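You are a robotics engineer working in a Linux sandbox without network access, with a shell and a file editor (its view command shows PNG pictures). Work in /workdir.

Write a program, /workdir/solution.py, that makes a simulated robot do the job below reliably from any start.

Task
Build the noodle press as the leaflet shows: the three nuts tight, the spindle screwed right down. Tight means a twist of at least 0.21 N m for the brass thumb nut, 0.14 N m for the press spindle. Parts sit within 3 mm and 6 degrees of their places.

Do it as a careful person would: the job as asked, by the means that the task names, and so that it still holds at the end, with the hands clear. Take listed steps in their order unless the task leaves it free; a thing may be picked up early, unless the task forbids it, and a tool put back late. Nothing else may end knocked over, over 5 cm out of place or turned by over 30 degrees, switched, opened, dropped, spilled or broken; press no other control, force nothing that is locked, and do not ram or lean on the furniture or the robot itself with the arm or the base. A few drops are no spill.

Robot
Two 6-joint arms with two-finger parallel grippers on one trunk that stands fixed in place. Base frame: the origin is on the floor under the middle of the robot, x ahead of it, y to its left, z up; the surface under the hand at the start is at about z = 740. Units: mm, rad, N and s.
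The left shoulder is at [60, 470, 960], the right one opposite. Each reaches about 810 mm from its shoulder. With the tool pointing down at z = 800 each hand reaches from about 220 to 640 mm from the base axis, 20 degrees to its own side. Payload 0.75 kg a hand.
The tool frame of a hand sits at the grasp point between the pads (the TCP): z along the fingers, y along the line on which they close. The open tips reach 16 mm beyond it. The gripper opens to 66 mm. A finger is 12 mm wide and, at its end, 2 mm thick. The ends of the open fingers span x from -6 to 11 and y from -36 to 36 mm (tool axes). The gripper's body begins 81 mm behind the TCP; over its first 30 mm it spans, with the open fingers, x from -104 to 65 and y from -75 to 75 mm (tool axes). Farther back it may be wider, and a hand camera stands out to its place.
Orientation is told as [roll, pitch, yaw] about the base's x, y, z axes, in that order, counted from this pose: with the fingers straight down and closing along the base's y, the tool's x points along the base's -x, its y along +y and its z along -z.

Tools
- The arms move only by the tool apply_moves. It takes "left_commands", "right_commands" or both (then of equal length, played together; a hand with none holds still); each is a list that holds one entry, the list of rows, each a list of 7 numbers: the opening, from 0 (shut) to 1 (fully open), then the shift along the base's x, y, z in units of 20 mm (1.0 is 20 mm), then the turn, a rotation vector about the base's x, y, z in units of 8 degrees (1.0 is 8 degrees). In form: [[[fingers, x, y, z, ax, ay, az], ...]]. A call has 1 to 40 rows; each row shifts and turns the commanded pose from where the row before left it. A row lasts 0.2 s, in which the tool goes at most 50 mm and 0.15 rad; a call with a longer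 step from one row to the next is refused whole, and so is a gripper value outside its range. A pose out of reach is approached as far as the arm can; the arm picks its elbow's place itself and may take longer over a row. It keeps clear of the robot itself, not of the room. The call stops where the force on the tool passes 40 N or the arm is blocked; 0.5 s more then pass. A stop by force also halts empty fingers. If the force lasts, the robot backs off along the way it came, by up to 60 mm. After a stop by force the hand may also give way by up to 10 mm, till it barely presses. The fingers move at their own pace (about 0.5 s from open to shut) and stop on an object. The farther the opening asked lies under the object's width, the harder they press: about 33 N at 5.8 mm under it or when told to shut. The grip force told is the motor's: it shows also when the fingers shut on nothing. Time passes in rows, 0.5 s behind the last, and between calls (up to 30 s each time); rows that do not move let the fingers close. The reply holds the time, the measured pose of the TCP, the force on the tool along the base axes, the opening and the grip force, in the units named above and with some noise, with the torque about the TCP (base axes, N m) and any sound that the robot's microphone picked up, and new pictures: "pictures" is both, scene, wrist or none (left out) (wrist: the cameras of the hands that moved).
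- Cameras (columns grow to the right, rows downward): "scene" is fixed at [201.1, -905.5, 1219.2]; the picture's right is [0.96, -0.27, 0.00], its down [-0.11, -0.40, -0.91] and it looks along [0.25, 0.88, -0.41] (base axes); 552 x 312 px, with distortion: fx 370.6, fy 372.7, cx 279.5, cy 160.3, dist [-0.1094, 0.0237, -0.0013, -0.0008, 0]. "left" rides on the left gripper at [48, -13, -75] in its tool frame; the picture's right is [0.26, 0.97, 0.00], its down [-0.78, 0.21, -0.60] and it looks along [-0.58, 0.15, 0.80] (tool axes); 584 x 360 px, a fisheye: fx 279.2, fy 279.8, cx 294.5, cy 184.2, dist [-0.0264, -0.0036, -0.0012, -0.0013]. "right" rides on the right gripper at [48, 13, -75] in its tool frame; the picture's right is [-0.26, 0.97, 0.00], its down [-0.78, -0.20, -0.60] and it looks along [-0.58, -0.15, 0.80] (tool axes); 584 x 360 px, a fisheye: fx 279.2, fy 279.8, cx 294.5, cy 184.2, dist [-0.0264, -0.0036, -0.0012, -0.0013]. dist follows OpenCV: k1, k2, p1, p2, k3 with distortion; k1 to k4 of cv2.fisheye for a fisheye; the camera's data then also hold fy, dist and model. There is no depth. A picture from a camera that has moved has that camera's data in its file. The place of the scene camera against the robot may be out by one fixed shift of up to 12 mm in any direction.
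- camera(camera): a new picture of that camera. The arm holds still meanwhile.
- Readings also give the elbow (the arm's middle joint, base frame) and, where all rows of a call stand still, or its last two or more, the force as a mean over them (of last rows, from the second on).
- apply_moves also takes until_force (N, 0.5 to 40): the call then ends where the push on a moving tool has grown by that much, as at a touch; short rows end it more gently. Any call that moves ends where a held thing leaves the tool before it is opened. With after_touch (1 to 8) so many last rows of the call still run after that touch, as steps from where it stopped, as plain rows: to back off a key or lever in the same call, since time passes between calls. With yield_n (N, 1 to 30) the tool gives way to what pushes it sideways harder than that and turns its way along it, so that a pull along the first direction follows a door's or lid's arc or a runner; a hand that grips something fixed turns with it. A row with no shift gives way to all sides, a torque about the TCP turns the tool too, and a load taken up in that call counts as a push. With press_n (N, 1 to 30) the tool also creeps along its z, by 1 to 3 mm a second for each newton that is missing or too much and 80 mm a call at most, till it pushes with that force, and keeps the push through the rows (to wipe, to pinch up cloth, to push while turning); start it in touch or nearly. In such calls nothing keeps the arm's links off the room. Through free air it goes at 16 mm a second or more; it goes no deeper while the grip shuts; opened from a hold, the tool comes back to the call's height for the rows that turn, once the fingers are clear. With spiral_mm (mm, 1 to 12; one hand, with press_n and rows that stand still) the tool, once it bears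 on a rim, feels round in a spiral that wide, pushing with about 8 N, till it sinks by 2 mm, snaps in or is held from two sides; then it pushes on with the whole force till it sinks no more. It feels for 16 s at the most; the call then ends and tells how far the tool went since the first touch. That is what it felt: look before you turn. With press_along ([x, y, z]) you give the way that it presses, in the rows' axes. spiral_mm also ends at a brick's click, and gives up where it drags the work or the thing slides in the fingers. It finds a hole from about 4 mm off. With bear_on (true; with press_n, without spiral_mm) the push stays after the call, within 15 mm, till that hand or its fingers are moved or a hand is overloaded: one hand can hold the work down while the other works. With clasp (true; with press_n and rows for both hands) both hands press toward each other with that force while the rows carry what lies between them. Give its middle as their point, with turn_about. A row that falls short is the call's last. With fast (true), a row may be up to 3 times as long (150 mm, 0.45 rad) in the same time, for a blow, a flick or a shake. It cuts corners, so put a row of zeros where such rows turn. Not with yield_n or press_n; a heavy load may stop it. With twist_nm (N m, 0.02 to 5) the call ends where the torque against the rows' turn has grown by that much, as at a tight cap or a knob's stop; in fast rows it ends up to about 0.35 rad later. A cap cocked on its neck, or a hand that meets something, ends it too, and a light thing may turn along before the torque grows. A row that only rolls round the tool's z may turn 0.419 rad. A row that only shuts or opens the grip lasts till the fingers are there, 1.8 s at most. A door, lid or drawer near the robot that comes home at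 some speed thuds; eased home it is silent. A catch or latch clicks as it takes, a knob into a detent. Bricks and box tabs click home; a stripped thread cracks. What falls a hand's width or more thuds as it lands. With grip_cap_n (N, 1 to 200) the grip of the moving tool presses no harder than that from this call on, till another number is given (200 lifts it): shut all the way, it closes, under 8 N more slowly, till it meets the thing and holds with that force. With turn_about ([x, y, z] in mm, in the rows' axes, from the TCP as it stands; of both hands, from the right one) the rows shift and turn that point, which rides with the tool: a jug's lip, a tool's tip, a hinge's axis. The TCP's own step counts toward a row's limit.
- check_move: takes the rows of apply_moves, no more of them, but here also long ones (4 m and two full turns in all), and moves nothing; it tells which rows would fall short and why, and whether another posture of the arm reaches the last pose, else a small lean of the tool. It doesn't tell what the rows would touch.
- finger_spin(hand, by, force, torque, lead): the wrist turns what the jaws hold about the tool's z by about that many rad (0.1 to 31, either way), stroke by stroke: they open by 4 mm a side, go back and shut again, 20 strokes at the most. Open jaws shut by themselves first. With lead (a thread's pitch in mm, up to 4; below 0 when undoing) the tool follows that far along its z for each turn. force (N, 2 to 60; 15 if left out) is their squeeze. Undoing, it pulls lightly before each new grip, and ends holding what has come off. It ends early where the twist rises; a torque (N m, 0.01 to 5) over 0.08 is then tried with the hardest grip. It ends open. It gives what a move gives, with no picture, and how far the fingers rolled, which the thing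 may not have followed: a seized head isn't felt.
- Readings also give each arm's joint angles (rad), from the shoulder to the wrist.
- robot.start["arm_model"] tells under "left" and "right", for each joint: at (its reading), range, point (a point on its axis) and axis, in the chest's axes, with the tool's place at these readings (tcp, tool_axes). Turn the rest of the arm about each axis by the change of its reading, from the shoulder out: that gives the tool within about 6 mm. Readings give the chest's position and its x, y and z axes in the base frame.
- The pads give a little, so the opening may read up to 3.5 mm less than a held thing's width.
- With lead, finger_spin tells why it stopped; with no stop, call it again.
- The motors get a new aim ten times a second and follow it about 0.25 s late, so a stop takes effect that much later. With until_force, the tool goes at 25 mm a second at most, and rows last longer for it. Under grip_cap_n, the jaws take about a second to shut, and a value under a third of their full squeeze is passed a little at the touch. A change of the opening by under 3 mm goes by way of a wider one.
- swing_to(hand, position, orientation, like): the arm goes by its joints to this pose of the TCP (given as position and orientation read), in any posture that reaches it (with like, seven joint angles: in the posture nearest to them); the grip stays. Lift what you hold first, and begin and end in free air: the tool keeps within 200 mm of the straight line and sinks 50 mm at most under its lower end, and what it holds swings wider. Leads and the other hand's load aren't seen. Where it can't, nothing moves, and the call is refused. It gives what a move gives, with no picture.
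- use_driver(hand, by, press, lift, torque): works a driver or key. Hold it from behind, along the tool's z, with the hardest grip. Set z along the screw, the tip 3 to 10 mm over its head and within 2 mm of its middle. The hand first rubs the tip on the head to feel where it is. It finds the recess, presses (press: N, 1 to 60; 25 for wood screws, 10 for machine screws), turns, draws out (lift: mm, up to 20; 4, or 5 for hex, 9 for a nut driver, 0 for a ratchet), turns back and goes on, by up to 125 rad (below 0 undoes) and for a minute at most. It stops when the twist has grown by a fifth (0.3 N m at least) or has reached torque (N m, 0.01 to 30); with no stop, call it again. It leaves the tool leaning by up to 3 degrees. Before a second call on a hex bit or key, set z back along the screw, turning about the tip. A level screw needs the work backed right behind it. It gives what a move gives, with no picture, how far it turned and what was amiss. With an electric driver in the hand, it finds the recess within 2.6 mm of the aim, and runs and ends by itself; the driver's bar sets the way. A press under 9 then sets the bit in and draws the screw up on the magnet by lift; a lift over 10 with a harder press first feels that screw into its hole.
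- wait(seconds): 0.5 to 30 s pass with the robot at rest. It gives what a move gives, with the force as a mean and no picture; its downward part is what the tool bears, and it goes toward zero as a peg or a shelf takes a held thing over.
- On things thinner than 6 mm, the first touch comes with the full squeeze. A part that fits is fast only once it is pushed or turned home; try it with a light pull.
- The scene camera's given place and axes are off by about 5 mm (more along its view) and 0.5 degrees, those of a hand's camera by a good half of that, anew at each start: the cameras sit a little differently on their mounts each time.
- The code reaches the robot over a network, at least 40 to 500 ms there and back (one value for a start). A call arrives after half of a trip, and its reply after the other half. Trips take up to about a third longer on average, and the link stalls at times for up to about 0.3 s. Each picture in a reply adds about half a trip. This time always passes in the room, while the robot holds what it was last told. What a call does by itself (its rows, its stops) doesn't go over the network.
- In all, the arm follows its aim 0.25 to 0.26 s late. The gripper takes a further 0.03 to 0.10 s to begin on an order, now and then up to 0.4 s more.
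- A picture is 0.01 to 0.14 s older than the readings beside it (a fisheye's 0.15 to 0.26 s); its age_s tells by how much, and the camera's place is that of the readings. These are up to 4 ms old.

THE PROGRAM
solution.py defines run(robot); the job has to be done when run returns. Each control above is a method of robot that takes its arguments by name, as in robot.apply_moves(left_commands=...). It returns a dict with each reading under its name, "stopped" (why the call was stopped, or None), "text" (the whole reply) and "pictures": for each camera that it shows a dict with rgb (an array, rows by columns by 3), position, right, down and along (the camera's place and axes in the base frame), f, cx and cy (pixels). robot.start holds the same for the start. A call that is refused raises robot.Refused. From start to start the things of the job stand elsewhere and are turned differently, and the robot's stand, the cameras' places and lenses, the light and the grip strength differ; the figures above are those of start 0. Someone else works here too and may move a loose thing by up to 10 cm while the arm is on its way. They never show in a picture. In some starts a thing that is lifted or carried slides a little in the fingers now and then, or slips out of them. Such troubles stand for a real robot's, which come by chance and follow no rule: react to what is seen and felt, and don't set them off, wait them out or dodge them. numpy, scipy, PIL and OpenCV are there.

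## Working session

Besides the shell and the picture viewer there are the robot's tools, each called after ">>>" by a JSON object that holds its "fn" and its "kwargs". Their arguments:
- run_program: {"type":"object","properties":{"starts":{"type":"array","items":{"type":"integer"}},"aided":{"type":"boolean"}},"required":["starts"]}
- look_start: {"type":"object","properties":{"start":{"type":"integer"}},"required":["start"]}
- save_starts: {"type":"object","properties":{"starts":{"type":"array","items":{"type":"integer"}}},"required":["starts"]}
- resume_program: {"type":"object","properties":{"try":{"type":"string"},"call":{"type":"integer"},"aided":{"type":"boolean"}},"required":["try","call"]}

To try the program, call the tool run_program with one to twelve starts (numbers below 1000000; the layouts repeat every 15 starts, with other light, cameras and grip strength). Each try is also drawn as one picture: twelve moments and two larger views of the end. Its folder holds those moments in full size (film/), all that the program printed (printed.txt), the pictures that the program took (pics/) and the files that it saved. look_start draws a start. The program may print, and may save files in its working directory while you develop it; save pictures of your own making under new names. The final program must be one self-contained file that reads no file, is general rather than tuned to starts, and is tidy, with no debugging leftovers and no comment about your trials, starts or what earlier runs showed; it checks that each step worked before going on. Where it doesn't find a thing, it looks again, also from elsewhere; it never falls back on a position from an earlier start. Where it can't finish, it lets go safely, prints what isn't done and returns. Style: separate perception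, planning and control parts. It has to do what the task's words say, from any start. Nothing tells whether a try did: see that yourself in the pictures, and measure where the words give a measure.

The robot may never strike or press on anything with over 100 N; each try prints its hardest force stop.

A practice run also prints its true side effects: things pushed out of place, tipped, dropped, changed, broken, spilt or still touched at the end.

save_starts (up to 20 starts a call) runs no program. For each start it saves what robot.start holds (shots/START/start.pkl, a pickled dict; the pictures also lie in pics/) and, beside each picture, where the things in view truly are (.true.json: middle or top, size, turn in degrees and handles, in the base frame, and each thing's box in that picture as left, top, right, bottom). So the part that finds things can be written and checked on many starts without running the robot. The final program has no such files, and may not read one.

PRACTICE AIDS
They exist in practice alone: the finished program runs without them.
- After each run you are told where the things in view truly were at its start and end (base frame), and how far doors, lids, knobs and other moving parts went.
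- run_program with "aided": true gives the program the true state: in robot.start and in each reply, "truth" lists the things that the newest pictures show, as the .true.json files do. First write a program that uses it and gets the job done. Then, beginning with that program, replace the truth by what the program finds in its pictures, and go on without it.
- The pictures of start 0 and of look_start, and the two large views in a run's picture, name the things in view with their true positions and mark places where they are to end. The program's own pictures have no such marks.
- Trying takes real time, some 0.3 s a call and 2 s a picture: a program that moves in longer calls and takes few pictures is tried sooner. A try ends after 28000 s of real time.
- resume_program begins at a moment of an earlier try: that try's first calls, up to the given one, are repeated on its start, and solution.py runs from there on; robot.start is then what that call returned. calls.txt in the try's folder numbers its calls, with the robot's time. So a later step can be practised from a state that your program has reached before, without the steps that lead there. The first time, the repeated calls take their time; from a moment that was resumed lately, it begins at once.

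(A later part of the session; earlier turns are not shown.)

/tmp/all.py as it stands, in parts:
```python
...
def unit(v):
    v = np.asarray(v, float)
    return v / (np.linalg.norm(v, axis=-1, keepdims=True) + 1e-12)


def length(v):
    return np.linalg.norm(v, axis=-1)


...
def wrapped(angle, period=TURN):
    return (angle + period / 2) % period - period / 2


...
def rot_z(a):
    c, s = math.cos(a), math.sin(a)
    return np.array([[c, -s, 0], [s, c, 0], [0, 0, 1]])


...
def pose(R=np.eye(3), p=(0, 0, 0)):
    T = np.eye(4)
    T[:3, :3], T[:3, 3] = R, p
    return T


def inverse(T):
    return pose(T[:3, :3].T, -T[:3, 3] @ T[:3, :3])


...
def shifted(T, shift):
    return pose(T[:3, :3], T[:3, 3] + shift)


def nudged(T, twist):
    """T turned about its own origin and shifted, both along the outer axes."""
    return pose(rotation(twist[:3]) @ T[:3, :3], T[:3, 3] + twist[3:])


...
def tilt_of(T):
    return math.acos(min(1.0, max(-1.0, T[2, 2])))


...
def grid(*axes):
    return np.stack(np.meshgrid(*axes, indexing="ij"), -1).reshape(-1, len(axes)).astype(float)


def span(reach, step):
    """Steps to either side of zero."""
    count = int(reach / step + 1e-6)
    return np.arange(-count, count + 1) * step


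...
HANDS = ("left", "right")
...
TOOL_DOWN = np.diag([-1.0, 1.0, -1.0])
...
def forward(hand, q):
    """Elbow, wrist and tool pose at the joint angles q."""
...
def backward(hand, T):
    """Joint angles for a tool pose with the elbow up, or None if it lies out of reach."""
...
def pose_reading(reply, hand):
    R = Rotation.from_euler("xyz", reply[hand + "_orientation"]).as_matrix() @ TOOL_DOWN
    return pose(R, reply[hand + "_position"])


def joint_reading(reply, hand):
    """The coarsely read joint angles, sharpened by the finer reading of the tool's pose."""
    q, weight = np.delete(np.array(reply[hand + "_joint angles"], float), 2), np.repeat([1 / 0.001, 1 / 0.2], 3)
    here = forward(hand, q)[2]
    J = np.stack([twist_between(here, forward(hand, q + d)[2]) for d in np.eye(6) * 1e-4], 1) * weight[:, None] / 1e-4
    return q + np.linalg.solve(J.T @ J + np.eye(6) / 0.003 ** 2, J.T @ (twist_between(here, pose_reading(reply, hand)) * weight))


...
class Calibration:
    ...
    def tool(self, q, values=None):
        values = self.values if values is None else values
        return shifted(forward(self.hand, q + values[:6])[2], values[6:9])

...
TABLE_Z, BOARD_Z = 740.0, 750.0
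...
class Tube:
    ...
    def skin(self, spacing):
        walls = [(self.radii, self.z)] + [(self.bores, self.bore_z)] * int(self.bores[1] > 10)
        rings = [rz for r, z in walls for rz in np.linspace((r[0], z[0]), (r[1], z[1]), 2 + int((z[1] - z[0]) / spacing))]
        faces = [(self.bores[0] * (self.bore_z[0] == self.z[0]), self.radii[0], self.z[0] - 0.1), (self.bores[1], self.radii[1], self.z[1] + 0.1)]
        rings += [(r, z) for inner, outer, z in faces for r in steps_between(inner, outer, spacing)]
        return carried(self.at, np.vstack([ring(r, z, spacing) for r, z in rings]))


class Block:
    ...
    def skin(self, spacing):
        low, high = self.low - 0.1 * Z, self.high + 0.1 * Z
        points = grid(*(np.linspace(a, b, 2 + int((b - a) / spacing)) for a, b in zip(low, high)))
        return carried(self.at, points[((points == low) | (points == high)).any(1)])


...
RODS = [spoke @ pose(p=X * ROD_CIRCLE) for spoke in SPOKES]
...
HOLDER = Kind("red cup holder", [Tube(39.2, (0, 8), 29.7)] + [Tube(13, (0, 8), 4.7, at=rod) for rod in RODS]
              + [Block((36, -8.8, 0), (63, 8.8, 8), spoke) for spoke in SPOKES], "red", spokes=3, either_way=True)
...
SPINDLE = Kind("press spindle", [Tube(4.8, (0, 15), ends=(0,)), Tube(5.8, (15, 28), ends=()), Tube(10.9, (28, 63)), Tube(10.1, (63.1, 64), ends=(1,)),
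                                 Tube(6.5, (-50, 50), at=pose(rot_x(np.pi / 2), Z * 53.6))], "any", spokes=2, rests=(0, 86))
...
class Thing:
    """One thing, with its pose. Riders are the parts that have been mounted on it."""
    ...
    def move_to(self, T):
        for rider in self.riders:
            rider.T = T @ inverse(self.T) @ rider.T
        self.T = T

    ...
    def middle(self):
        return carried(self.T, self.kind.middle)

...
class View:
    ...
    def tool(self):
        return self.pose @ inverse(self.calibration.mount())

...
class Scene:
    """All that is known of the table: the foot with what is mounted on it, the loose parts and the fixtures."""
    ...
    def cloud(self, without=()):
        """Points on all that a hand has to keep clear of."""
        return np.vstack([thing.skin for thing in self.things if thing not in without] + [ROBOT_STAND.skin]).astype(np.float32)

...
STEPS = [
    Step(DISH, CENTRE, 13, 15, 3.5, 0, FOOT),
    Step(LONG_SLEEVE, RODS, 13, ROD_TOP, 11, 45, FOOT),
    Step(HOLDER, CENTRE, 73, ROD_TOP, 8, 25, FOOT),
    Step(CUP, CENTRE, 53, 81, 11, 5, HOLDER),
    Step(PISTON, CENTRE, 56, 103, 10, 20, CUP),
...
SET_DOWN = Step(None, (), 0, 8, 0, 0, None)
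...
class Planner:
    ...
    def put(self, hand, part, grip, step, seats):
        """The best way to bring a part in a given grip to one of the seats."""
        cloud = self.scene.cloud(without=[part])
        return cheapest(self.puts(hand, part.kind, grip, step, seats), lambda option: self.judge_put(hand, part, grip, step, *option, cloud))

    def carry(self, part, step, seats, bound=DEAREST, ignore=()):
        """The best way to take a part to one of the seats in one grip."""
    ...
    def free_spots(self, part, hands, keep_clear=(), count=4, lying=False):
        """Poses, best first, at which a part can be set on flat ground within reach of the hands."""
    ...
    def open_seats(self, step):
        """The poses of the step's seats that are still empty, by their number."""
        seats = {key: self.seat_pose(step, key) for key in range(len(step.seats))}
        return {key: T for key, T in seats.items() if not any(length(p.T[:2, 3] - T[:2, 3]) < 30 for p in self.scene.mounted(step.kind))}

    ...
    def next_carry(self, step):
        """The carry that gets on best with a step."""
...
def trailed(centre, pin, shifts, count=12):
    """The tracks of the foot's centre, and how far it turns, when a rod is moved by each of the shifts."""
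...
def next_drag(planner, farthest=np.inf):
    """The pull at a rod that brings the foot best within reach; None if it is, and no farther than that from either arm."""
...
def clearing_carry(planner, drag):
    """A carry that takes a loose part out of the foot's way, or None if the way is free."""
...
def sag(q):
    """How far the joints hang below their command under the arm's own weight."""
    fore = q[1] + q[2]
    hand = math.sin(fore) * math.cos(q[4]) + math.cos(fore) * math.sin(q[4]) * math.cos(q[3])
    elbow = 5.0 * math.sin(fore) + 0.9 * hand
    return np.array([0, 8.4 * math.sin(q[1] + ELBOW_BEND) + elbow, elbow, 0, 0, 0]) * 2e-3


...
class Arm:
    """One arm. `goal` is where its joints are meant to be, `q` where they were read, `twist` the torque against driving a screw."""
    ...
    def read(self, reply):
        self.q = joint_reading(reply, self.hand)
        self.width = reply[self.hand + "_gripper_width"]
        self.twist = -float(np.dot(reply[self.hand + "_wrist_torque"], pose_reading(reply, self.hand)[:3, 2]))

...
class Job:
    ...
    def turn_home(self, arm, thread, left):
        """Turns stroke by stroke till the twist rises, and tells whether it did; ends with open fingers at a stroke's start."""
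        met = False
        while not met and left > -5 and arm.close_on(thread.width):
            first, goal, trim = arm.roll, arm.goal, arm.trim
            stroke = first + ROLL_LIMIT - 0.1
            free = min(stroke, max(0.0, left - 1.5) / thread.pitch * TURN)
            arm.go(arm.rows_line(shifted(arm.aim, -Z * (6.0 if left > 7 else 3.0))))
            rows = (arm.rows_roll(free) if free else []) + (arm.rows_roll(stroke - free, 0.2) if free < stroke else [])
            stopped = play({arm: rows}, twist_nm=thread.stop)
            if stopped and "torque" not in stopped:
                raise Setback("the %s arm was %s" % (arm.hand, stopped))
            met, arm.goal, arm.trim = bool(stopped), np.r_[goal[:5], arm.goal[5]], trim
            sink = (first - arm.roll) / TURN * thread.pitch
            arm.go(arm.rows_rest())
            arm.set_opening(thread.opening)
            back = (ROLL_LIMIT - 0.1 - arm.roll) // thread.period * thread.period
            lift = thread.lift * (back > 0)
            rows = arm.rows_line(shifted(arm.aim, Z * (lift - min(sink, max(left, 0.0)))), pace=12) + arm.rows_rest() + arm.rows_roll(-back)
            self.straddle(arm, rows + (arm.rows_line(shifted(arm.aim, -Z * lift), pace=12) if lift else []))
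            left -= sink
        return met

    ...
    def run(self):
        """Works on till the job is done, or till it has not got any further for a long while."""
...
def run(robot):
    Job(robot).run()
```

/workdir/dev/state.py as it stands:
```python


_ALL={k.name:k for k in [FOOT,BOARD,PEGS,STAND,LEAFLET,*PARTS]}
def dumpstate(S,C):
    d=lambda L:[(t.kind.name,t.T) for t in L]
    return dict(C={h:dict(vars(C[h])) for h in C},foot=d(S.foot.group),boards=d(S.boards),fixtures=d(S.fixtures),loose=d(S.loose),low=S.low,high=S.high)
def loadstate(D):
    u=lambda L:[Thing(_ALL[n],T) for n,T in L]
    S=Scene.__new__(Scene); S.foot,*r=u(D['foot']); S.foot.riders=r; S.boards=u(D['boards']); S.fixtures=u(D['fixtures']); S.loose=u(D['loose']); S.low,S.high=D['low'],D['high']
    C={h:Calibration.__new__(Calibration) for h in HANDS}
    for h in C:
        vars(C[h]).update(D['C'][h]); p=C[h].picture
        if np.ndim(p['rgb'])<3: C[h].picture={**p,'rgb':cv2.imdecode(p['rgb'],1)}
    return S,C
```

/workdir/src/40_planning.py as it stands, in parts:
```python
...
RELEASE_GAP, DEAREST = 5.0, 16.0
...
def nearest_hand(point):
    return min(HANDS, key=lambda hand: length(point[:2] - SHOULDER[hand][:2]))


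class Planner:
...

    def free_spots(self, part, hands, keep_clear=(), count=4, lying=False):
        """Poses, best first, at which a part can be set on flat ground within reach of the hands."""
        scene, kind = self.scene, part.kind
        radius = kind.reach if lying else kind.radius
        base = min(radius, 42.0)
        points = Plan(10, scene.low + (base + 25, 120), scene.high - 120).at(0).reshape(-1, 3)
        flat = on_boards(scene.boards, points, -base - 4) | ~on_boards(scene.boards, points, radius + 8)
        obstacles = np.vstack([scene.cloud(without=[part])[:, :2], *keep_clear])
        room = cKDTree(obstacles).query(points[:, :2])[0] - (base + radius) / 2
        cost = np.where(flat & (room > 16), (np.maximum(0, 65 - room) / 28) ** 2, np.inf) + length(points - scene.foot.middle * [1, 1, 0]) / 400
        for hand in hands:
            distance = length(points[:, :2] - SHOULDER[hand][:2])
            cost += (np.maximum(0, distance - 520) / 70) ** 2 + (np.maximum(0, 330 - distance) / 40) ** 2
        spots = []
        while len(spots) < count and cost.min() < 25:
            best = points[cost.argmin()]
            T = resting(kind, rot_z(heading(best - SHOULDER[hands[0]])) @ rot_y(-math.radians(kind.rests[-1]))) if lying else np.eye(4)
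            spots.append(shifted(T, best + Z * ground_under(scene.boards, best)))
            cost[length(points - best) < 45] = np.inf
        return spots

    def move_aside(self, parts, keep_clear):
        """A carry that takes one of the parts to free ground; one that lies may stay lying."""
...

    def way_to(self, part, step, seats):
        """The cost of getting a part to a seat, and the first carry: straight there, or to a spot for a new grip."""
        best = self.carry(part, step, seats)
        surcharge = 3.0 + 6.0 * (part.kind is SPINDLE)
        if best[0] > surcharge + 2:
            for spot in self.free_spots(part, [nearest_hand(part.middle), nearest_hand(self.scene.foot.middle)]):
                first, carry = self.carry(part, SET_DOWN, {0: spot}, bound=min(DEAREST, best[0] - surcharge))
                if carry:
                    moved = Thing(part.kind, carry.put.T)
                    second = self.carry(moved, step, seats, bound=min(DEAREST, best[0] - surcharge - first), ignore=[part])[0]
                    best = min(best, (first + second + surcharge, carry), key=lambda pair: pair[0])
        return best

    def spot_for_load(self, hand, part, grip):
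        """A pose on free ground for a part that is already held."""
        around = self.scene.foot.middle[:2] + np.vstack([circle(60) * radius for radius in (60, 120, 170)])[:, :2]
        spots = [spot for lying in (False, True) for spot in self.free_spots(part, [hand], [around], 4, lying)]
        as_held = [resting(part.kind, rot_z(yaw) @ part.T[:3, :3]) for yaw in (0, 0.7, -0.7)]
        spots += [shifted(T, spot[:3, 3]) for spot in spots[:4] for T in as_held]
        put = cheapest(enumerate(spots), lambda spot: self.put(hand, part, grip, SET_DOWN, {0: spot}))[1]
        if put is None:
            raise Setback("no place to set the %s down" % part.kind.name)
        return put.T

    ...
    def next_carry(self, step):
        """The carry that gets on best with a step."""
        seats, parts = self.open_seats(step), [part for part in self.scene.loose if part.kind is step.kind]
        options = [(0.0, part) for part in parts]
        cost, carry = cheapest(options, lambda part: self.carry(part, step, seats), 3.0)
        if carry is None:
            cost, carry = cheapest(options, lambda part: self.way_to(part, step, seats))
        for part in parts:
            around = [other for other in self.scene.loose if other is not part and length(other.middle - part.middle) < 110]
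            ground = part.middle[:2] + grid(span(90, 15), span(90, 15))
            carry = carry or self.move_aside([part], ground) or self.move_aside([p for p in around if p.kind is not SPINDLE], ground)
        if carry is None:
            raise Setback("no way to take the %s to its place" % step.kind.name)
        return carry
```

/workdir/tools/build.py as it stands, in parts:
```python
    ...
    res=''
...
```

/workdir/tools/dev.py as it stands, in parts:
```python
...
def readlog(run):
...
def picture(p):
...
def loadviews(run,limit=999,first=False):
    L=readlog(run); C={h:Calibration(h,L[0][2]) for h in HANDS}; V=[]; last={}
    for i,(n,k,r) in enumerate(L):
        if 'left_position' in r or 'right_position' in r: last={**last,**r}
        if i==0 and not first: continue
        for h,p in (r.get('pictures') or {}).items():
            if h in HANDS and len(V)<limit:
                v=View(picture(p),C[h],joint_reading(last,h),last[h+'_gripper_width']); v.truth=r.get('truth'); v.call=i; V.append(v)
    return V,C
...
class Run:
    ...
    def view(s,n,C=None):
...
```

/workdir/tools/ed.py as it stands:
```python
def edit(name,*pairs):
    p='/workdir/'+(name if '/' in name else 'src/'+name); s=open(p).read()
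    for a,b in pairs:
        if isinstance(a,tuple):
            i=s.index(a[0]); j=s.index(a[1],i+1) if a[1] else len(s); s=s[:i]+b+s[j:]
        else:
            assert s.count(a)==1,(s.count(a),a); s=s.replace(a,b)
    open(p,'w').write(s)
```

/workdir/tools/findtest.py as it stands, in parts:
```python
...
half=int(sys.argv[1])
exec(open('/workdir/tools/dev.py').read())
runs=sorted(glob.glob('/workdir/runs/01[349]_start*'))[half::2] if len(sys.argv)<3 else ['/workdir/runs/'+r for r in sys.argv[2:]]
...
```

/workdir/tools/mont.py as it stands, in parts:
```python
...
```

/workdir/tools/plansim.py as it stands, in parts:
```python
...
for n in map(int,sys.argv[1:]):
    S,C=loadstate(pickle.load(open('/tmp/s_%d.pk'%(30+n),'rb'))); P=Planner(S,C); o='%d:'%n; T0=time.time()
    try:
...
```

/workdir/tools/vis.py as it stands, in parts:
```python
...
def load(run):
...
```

```bash
cd /workdir && export OPENBLAS_NUM_THREADS=1 && cat > /tmp/t.py <<'EOF'
import sys
sys.argv=sys.argv[:1]
exec(open('/workdir/tools/plansim.py').read())
S,C=loadstate(pickle.load(open('/tmp/s_35.pk','rb'))); P=Planner(S,C); o=''
for _ in range(12):
    d=next_drag(P,np.inf if 'DRAG' in o else 720)
    if not d: break
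    c=clearing_carry(P,d)
    if c: c.part.T=c.put.T; continue
    pin=(S.foot.T@RODS[d.rod])[:2,3]; tr,tu=trailed(S.foot.T[:2,3],pin,d.shift[None,:2])
    S.foot.move_to(pose(rot_z(tu[0])@S.foot.T[:3,:3],(*tr[0,-1],740))); o+=' DRAG'
for step in STEPS[:2]:
    while P.open_seats(step):
        c=P.next_carry(step); c.part.T=c.put.T
        if c.step is step: S.loose.remove(c.part); S.foot.riders.append(c.part)
pickle.dump(dumpstate(S,C),open('/tmp/h5.pk','wb'))
for t in S.things+S.boards: print(t.kind.name,t.middle.round(),np.degrees(tilt_of(t.T)).round())
print(S.low,S.high)
step=STEPS[2]; part=[p for p in S.loose if p.kind is HOLDER][0]; seats=P.open_seats(step)
print(P.carry(part,step,seats,bound=100)[0])
for spot in P.free_spots(part,['left','right']):
    first,c=P.carry(part,SET_DOWN,{0:spot},bound=100); print(spot[:3,3],first,c and P.carry(Thing(HOLDER,c.put.T),step,seats,bound=100,ignore=[part])[0])
EOF
python /tmp/t.py; python tools/tr.py 019_start65 0-2000 | grep "CARRY\|DRAG\|SETB" | head -30
```

```text
press foot [ 356. -179.  815.] 0.0
catch dish [ 356. -179.  764.] 0.0
long steel sleeve [ 288. -161.  783.] 0.0
long steel sleeve [ 374. -247.  783.] 0.0
long steel sleeve [ 406. -130.  783.] 0.0
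short black sleeve [ 573. -314.  762.] 0.0
brass cup [ 357. -354.  775.] 0.0
red cup holder [514. 207. 754.] 0.0
short black sleeve [411. 225. 763.] 0.0
blue bridge [ 528. -502.  762.] 0.0
brass thumb nut [525.   7. 758.] 0.0
brass thumb nut [455.  63. 758.] 0.0
piston [406. -28. 781.] 0.0
brass thumb nut [ 605. -125.  747.] 0.0
short black sleeve [606.  75. 773.] 0.0
press spindle [ 473. -394.  782.] 0.0
leaflet [ 658. -194.  871.] 0.0
pegs [452.  68. 751.] 0.0
spindle stand [ 438. -476.  756.] 0.0
parts board [452.  68. 745.] 0.0
parts board [ 438. -476.  745.] 0.0
[ 239.   -824.07] [780.   415.93]
inf
[486.   155.93 750.  ] 3.5092339077049988 inf
[526.   125.93 750.  ] 0.8807312017995309 inf
[ 536.   -194.07  740.  ] inf None
[566.   155.93 750.  ] 0.4783315277532035 inf
27 44s CARRY right short (323.1,-169.2,762.5) t0.0 err(-2.9,-0.2,0.5) t0 lean 0>0 w18 to (573,-314,740) DOWN drop 0
42 109s CARRY right long (324.1,-102.8,770) t0.0 err(-2.9,0.2,0) t0 lean 0>0 w18 to (303,-24,750) DOWN drop 0
55 136s DRAG right 2 (-120,56,0) (355.3,-179.1)
68 163s CARRY right dish (381.7,-575.7,761.5) t0.0 err(-2.3,-1.7,0.5) t0 lean 27>27 w3 to (346,-156,753) drop 0
84 203s CARRY right long (303.5,-22.4,781.2) t0.0 err(2.5,-10.4,1.2) t0 lean 0>1 w18 to (288,-116,754) drop 20
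105 249s CARRY right long (543.3,66.9,780) t0.0 err(1.3,-3.1,0) t0 lean 48>48 w18 to (340,-225,754) drop 0
133 311s CARRY left long (319.2,247.4,749.6) t89.8 err(-1.8,-0.6,0.6) t90 lean 42>48 w18 to (410,-128,751) drop 0
206 492s !! SETBACK the long does not sit in its place
217 518s CARRY right long (413.1,-137.7,783.1) t0.4 err(-1.9,0.3,0.1) t180 lean 24>24 w18 to (411,-115,753) drop 10
240 573s CARRY left holder (514.4,206.5,754.1) t0.0 lean 12>12 w10 to (566,156,750) DOWN drop 0
257 611s CARRY left holder (570,153,755.2) t0.0 err(-2.7,1.6,1.2) t0 lean 36>36 w17 to (348,-152,813) drop 15
284 687s !! SETBACK the left arm was stopped in row 6 (left hand): the held thing left the tool
295 718s CARRY right holder (332.2,-155.7,876.8) t12.7 err(-3,0.1,2.8) t13 lean 5>12 w10 to (331,-155,813) drop 0
303 741s !! SETBACK the right arm was stopped in row 19 (right hand): the held thing left the tool
313 764s CARRY right holder (306.8,-148.4,878.1) t9.9 err(-2.6,-0.4,3.1) t10 lean 10>0 w10 to (306,-148,813) drop 0
377 932s !! SETBACK the holder does not go into its place
392 964s CARRY right holder (368.7,-565.7,755.6) t0.0 err(-2.3,-2.2,1.6) t0 lean 12>12 w10 to (308,-149,813) drop 0
412 1009s CARRY right cup (356.6,-353.2,775.1) t0.0 err(-2.4,0.8,0.1) t0 lean 0>0 w55 to (308,-149,793) drop 5
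432 1054s CARRY right piston (398.7,-11.3,781.2) t0.0 err(-2.3,0.7,0.2) t0 lean 0>0 w16 to (309,-149,797) drop 5
455 1105s CARRY right short (572.7,-313.4,761.8) t0.0 err(-2.3,-1.4,-0.2) t0 lean 0>0 w18 to (274,-87,823) drop 0
472 1141s CARRY left short (411.9,224.6,762.5) t0.0 err(-4.1,-8.4,0.5) t0 lean 48>48 w18 to (271,-207,822) drop 10
543 1325s CARRY left short (606.5,74.8,772.5) t0.0 err(1.5,-3.2,0.5) t0 lean 48>48 w18 to (378,-149,823) drop 0
611 1502s !! SETBACK the short does not go into its place
626 1534s CARRY left short (475.9,155.3,772) t0.0 err(-2.1,2.3,0) t0 lean 48>48 w18 to (378,-149,822) drop 0
653 1612s !! SETBACK the foot is not where it was
664 1638s CARRY right bridge (527,-502.7,762.4) t0.0 err(-2.8,-2.3,0.4) t0 lean 12>12 w30 to (337,-132,866) drop 0
727 1818s !! SETBACK the bridge does not go into its place
742 1852s CARRY right bridge (385.8,-532.9,764.3) t1.3 err(-2.4,-2.7,2.3) t0 lean 23>24 w30 to (337,-131,867) drop 0
802 2023s !! SETBACK the right arm was stopped in row 7 (right hand): the held thing left the tool
840 2103s !! SETBACK not found: bridge
```

```bash
cd /workdir && export OPENBLAS_NUM_THREADS=1 && python - <<'EOF'
exec(open('/workdir/tools/ed.py').read())
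edit('40_planning.py',
('def free_spots(self, part, hands, keep_clear=(), count=4, lying=False):','def free_spots(self, part, hands, keep_clear=(), count=4, lying=False, ignore=()):'),
('obstacles = np.vstack([scene.cloud(without=[part])[:, :2], *keep_clear])','obstacles = np.vstack([scene.cloud(without=[part, *ignore])[:, :2], *keep_clear])'),
(('    def way_to(self','    def spot_for_load'),'''    def way_to(self, part, step, seats, ignore=()):
        """The cost of getting a part to a seat, and the first carry: straight there, or to a spot for a new grip."""
        best = self.carry(part, step, seats, ignore=ignore)
        surcharge = 3.0 + 6.0 * (part.kind is SPINDLE)
        if best[0] > surcharge + 2:
            for spot in self.free_spots(part, [nearest_hand(part.middle), nearest_hand(self.scene.foot.middle)], ignore=ignore):
                first, carry = self.carry(part, SET_DOWN, {0: spot}, min(DEAREST, best[0] - surcharge), ignore)
                if carry:
                    moved = Thing(part.kind, carry.put.T)
                    second = self.carry(moved, step, seats, min(DEAREST, best[0] - surcharge - first), [part, *ignore])[0]
                    best = min(best, (first + second + surcharge, carry), key=lambda pair: pair[0])
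        return best

    def make_room(self, part, step, seats):
        """A carry that moves away a neighbour of a part, or of the spot where it would get a new grip."""
        movable = [other for other in self.scene.loose if other is not part and other.kind is not SPINDLE]
        wish = self.way_to(part, step, seats, movable)[1]
        if wish is None:
            return None
        places = [wish.put.T[:2, 3]] * (wish.step is SET_DOWN) + [part.middle[:2]]
        ground = np.vstack([place + grid(span(75, 15), span(75, 15)) for place in places])
        gaps = [(length(other.skin[:, :2] - place).min() - part.kind.radius, other) for other in movable for place in places]
        carries = (self.move_aside([other], ground) for gap, other in sorted(gaps, key=lambda pair: pair[0]) if gap < 90)
        return next(filter(None, carries), None)

'''),
(('        for part in parts:\n            around =','        if carry is None:\n            raise'),'''        for part in parts:
            ground = part.middle[:2] + grid(span(90, 15), span(90, 15))
            carry = carry or self.make_room(part, step, seats) or self.move_aside([part], ground)
'''))
EOF
(timeout 560 python tools/plansim.py 5 > /tmp/ra.txt 2>&1 & sleep 2; timeout 560 python tools/plansim.py 7 8 > /tmp/rb.txt 2>&1; wait); cat /tmp/ra.txt /tmp/rb.txt
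```

```text
5: S:r0>0@573,-314(0) L:r0>0@303,-24(0) DRAGr0(-120,56)->(355,-179) dis:r43>43(4) L:r0>0d20(1) L:l24>24@343,-44(0) L:r0>0d20(1) L:l30>60@303,-14(2) L:r0>0d20(1) pis:r0>0@528,-224(0) nut:r24>24@468,-304(1) hol:l12>12@496,-24(1) hol:r12>12(2) cup:r12>12d5(2) pis:r0>0d5(0) S:r0>0(0) S:l36>36(1) S:l36>36(2) bri:r12>12(1) nut:r0>0(0) nut:r24>24(1) nut:r24>24(1) spi:r0>0(0) (47 s)
7: S:l0>0@508,402~(1) DRAGr36(-96,-24)->(399,-68) dis:r27>27(3) L:l12>12d15(1) L:r12>12d20(1) L:l0>0@321,55(0) L:r12>12d15(1) hol:l24>24d15(3) cup:r12>12d5(2) pis:l10>24d5(1) S:l12>12(0) S:l36>36(1) S:l30>60@321,55(2) S:r12>12(0) bri:r12>12(1) nut:l12>12(0) nut:l24>24(2) nut:l36>36(3) spi:r20>20(2) (30 s)
8: DRAGr0(-48,40)->(388,-35) dis:r27>27(3) L:l12>12d15(1) L:l24>24d10(1) L:l0>0@242,58(0) L:r12>12d15(1) hol:l24>24d25(3) cup:r12>12d5(2) pis:l10>24d5(1) S:l0>0(0) S:l43>48@242,58(2) S:r0>0(0) S:l38>0@288,89~(1) S:l33>60@242,58(4) S:r12>12(0) bri:r12>12(1) nut:l0>0(0) nut:l12>12(0) nut:l24>24@257,98(1) nut:r12>12(0) spi:r12>12(0) (44 s)
```

```bash
cd /workdir && export OPENBLAS_NUM_THREADS=1 && cat > tools/mock.py <<'EOF'
"""mock.py LAYOUT SEED TROUBLE : runs the job's logic against an ideal robot with random troubles"""
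import sys
lay,seed,trouble=int(sys.argv[1]),int(sys.argv[2]),float(sys.argv[3])
exec(open('/workdir/tools/dev.py').read())
rng=np.random.default_rng(seed)
S,C=loadstate(pickle.load(open('/tmp/s_%d.pk'%(30+lay),'rb')))
start=readlog('/workdir/runs/019_start60')[0][2]; start={**start,'pictures':{h:picture(p) for h,p in start['pictures'].items()}}
class Mock:
    class Refused(Exception): pass
    def __init__(s):
        s.start=start; s.T={h:pose_reading(start,h) for h in HANDS}; s.w={h:66. for h in HANDS}; s.t=0; s.n=0; s.strokes=0
        for h in HANDS: q=joint_reading(start,h); s.T[h]=forward(h,q-sag(q))[2]
    def reply(s,stopped=None,up=0):
        r={'stopped':stopped,'time_s':s.t}
        for h in HANDS:
            q=backward(h,shifted(s.T[h],Z*up))
            if q is None: print('UNREACHABLE',h,s.T[h][:3,3]); q=job.arms[h].goal
            q=q+sag(q); q[5]=job.arms[h].goal[5]+wrapped(q[5]-job.arms[h].goal[5]); T=forward(h,q)[2]
            r.update({h+'_position':T[:3,3],h+'_orientation':Rotation.from_matrix(T[:3,:3]@TOOL_DOWN).as_euler('xyz'),h+'_joint angles':np.insert(q,2,0),h+'_gripper_width':s.w[h],h+'_wrist_torque':-T[:3,2]*rng.uniform(0,.5)*(s.w[h]<30)})
        return r
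    def apply_moves(s,left_commands=None,right_commands=None,**o):
        s.n+=1
        for h,c in (('left',left_commands),('right',right_commands)):
            if c:
                assert 1<=len(c[0])<=40
                for r in c[0]:
                    r=np.array(r); tw=np.r_[np.radians(r[4:]*8),r[1:4]*20]; roll=length(np.cross(unit(tw[:3]),s.T[h][:3,2]))<1e-3 and length(tw[3:])<1e-6
                    assert 0<=r[0]<=1 and length(tw[3:])<=50 and length(tw[:3])<=(0.419 if roll else 0.15),r
                    s.T[h]=nudged(s.T[h],tw); s.w[h]=r[0]*66 if r[0]>0 else (s.w[h] if s.w[h]<60 and getattr(s,'shut'+h,0) else want[0]); setattr(s,'shut'+h,r[0]==0)
                s.t+=len(c[0])*.2+.5
        if 'twist_nm' in o:
            s.strokes+=1
            if s.strokes%7==0: return s.reply('the torque grew')
        if rng.random()<trouble*0.03: return s.reply('stopped by force')
        return s.reply(up=rng.choice([0,6,9,14],p=[1-trouble*.6,trouble*.3,trouble*.2,trouble*.1]))
    def wait(s,seconds): return s.reply()
    def camera(s,camera): return {'pictures':start['pictures']}
want=[8.]
_c=Arm.close_on
def close_on(s,w): want[0]=w-.5; return _c(s,w)
Arm.close_on=close_on
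Scene.track=lambda s,*a,**k:0.1 if rng.random()<trouble*.02 else .7
def held(s,view,part,in_hand,scope=1):
    part.T=shifted(view.tool@in_hand,Z*(7 if rng.random()<trouble*.2 else 0)); return .7
Scene.track_held=held
Scene.track_seated=lambda s,*a:.7
def ts(s,view,part,lowest):
    part.T=shifted(lowest,Z*(1.5 if hasattr(part,'seen') else 9)); part.seen=1; return .7
Scene.track_screw=ts
def ff(s,view,rod,pin,turn):
    s.foot.move_to(pose(rot_z(turn)@(s.foot.T@rod)[:3,:3],(*pin[:2],TABLE_Z))@inverse(rod)); return .7
Scene.follow_foot=ff
def review(s,*a):
    for k in s.missing: s.loose.append(Thing(k,job.planner.free_spots(Thing(k,np.eye(4)),['right'])[0]))
Scene.review=review
R=Mock(); job=Job(R); job.scene=S
for h in HANDS: C[h].picture=start['pictures'][h]; job.arms[h].calibration=C[h]
job.planner=Planner(S,C); t0=time.time(); job.run(); print('sim %.0f s, %d calls, cpu %.0f'%(R.t,R.n,time.time()-t0))
EOF
(timeout 560 python tools/mock.py 3 0 0 > /tmp/ra.txt 2>&1 & sleep 2; timeout 560 python tools/mock.py 0 1 0.4 > /tmp/rb.txt 2>&1; wait); cat /tmp/ra.txt; echo; cat /tmp/rb.txt | tail -50
```

```text
A brass thumb nut is home, tightened with 0.40 N m.
A brass thumb nut is home, tightened with 0.50 N m.
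A brass thumb nut is home, tightened with 0.38 N m.
A press spindle is home, tightened with 0.37 N m.
The noodle press is built.
sim 961 s, 442 calls, cpu 24

Setback: the left arm was stopped by force
Setback: the left arm was stopped by force
Setback: the left arm was stopped by force
Setback: the left arm was stopped by force
A brass thumb nut is home, tightened with 0.36 N m.
Setback: the left arm was stopped by force
A brass thumb nut is home, tightened with 0.42 N m.
Setback: the right arm was stopped by force
A brass thumb nut is home, tightened with 0.39 N m.
Setback: the left arm was stopped by force
A press spindle is home, tightened with 0.38 N m.
The noodle press is built.
sim 1431 s, 600 calls, cpu 40
```

```bash
cd /workdir && cp -r src bak/src_1400 && python tools/build.py dev
```

```text
2499 lines
```

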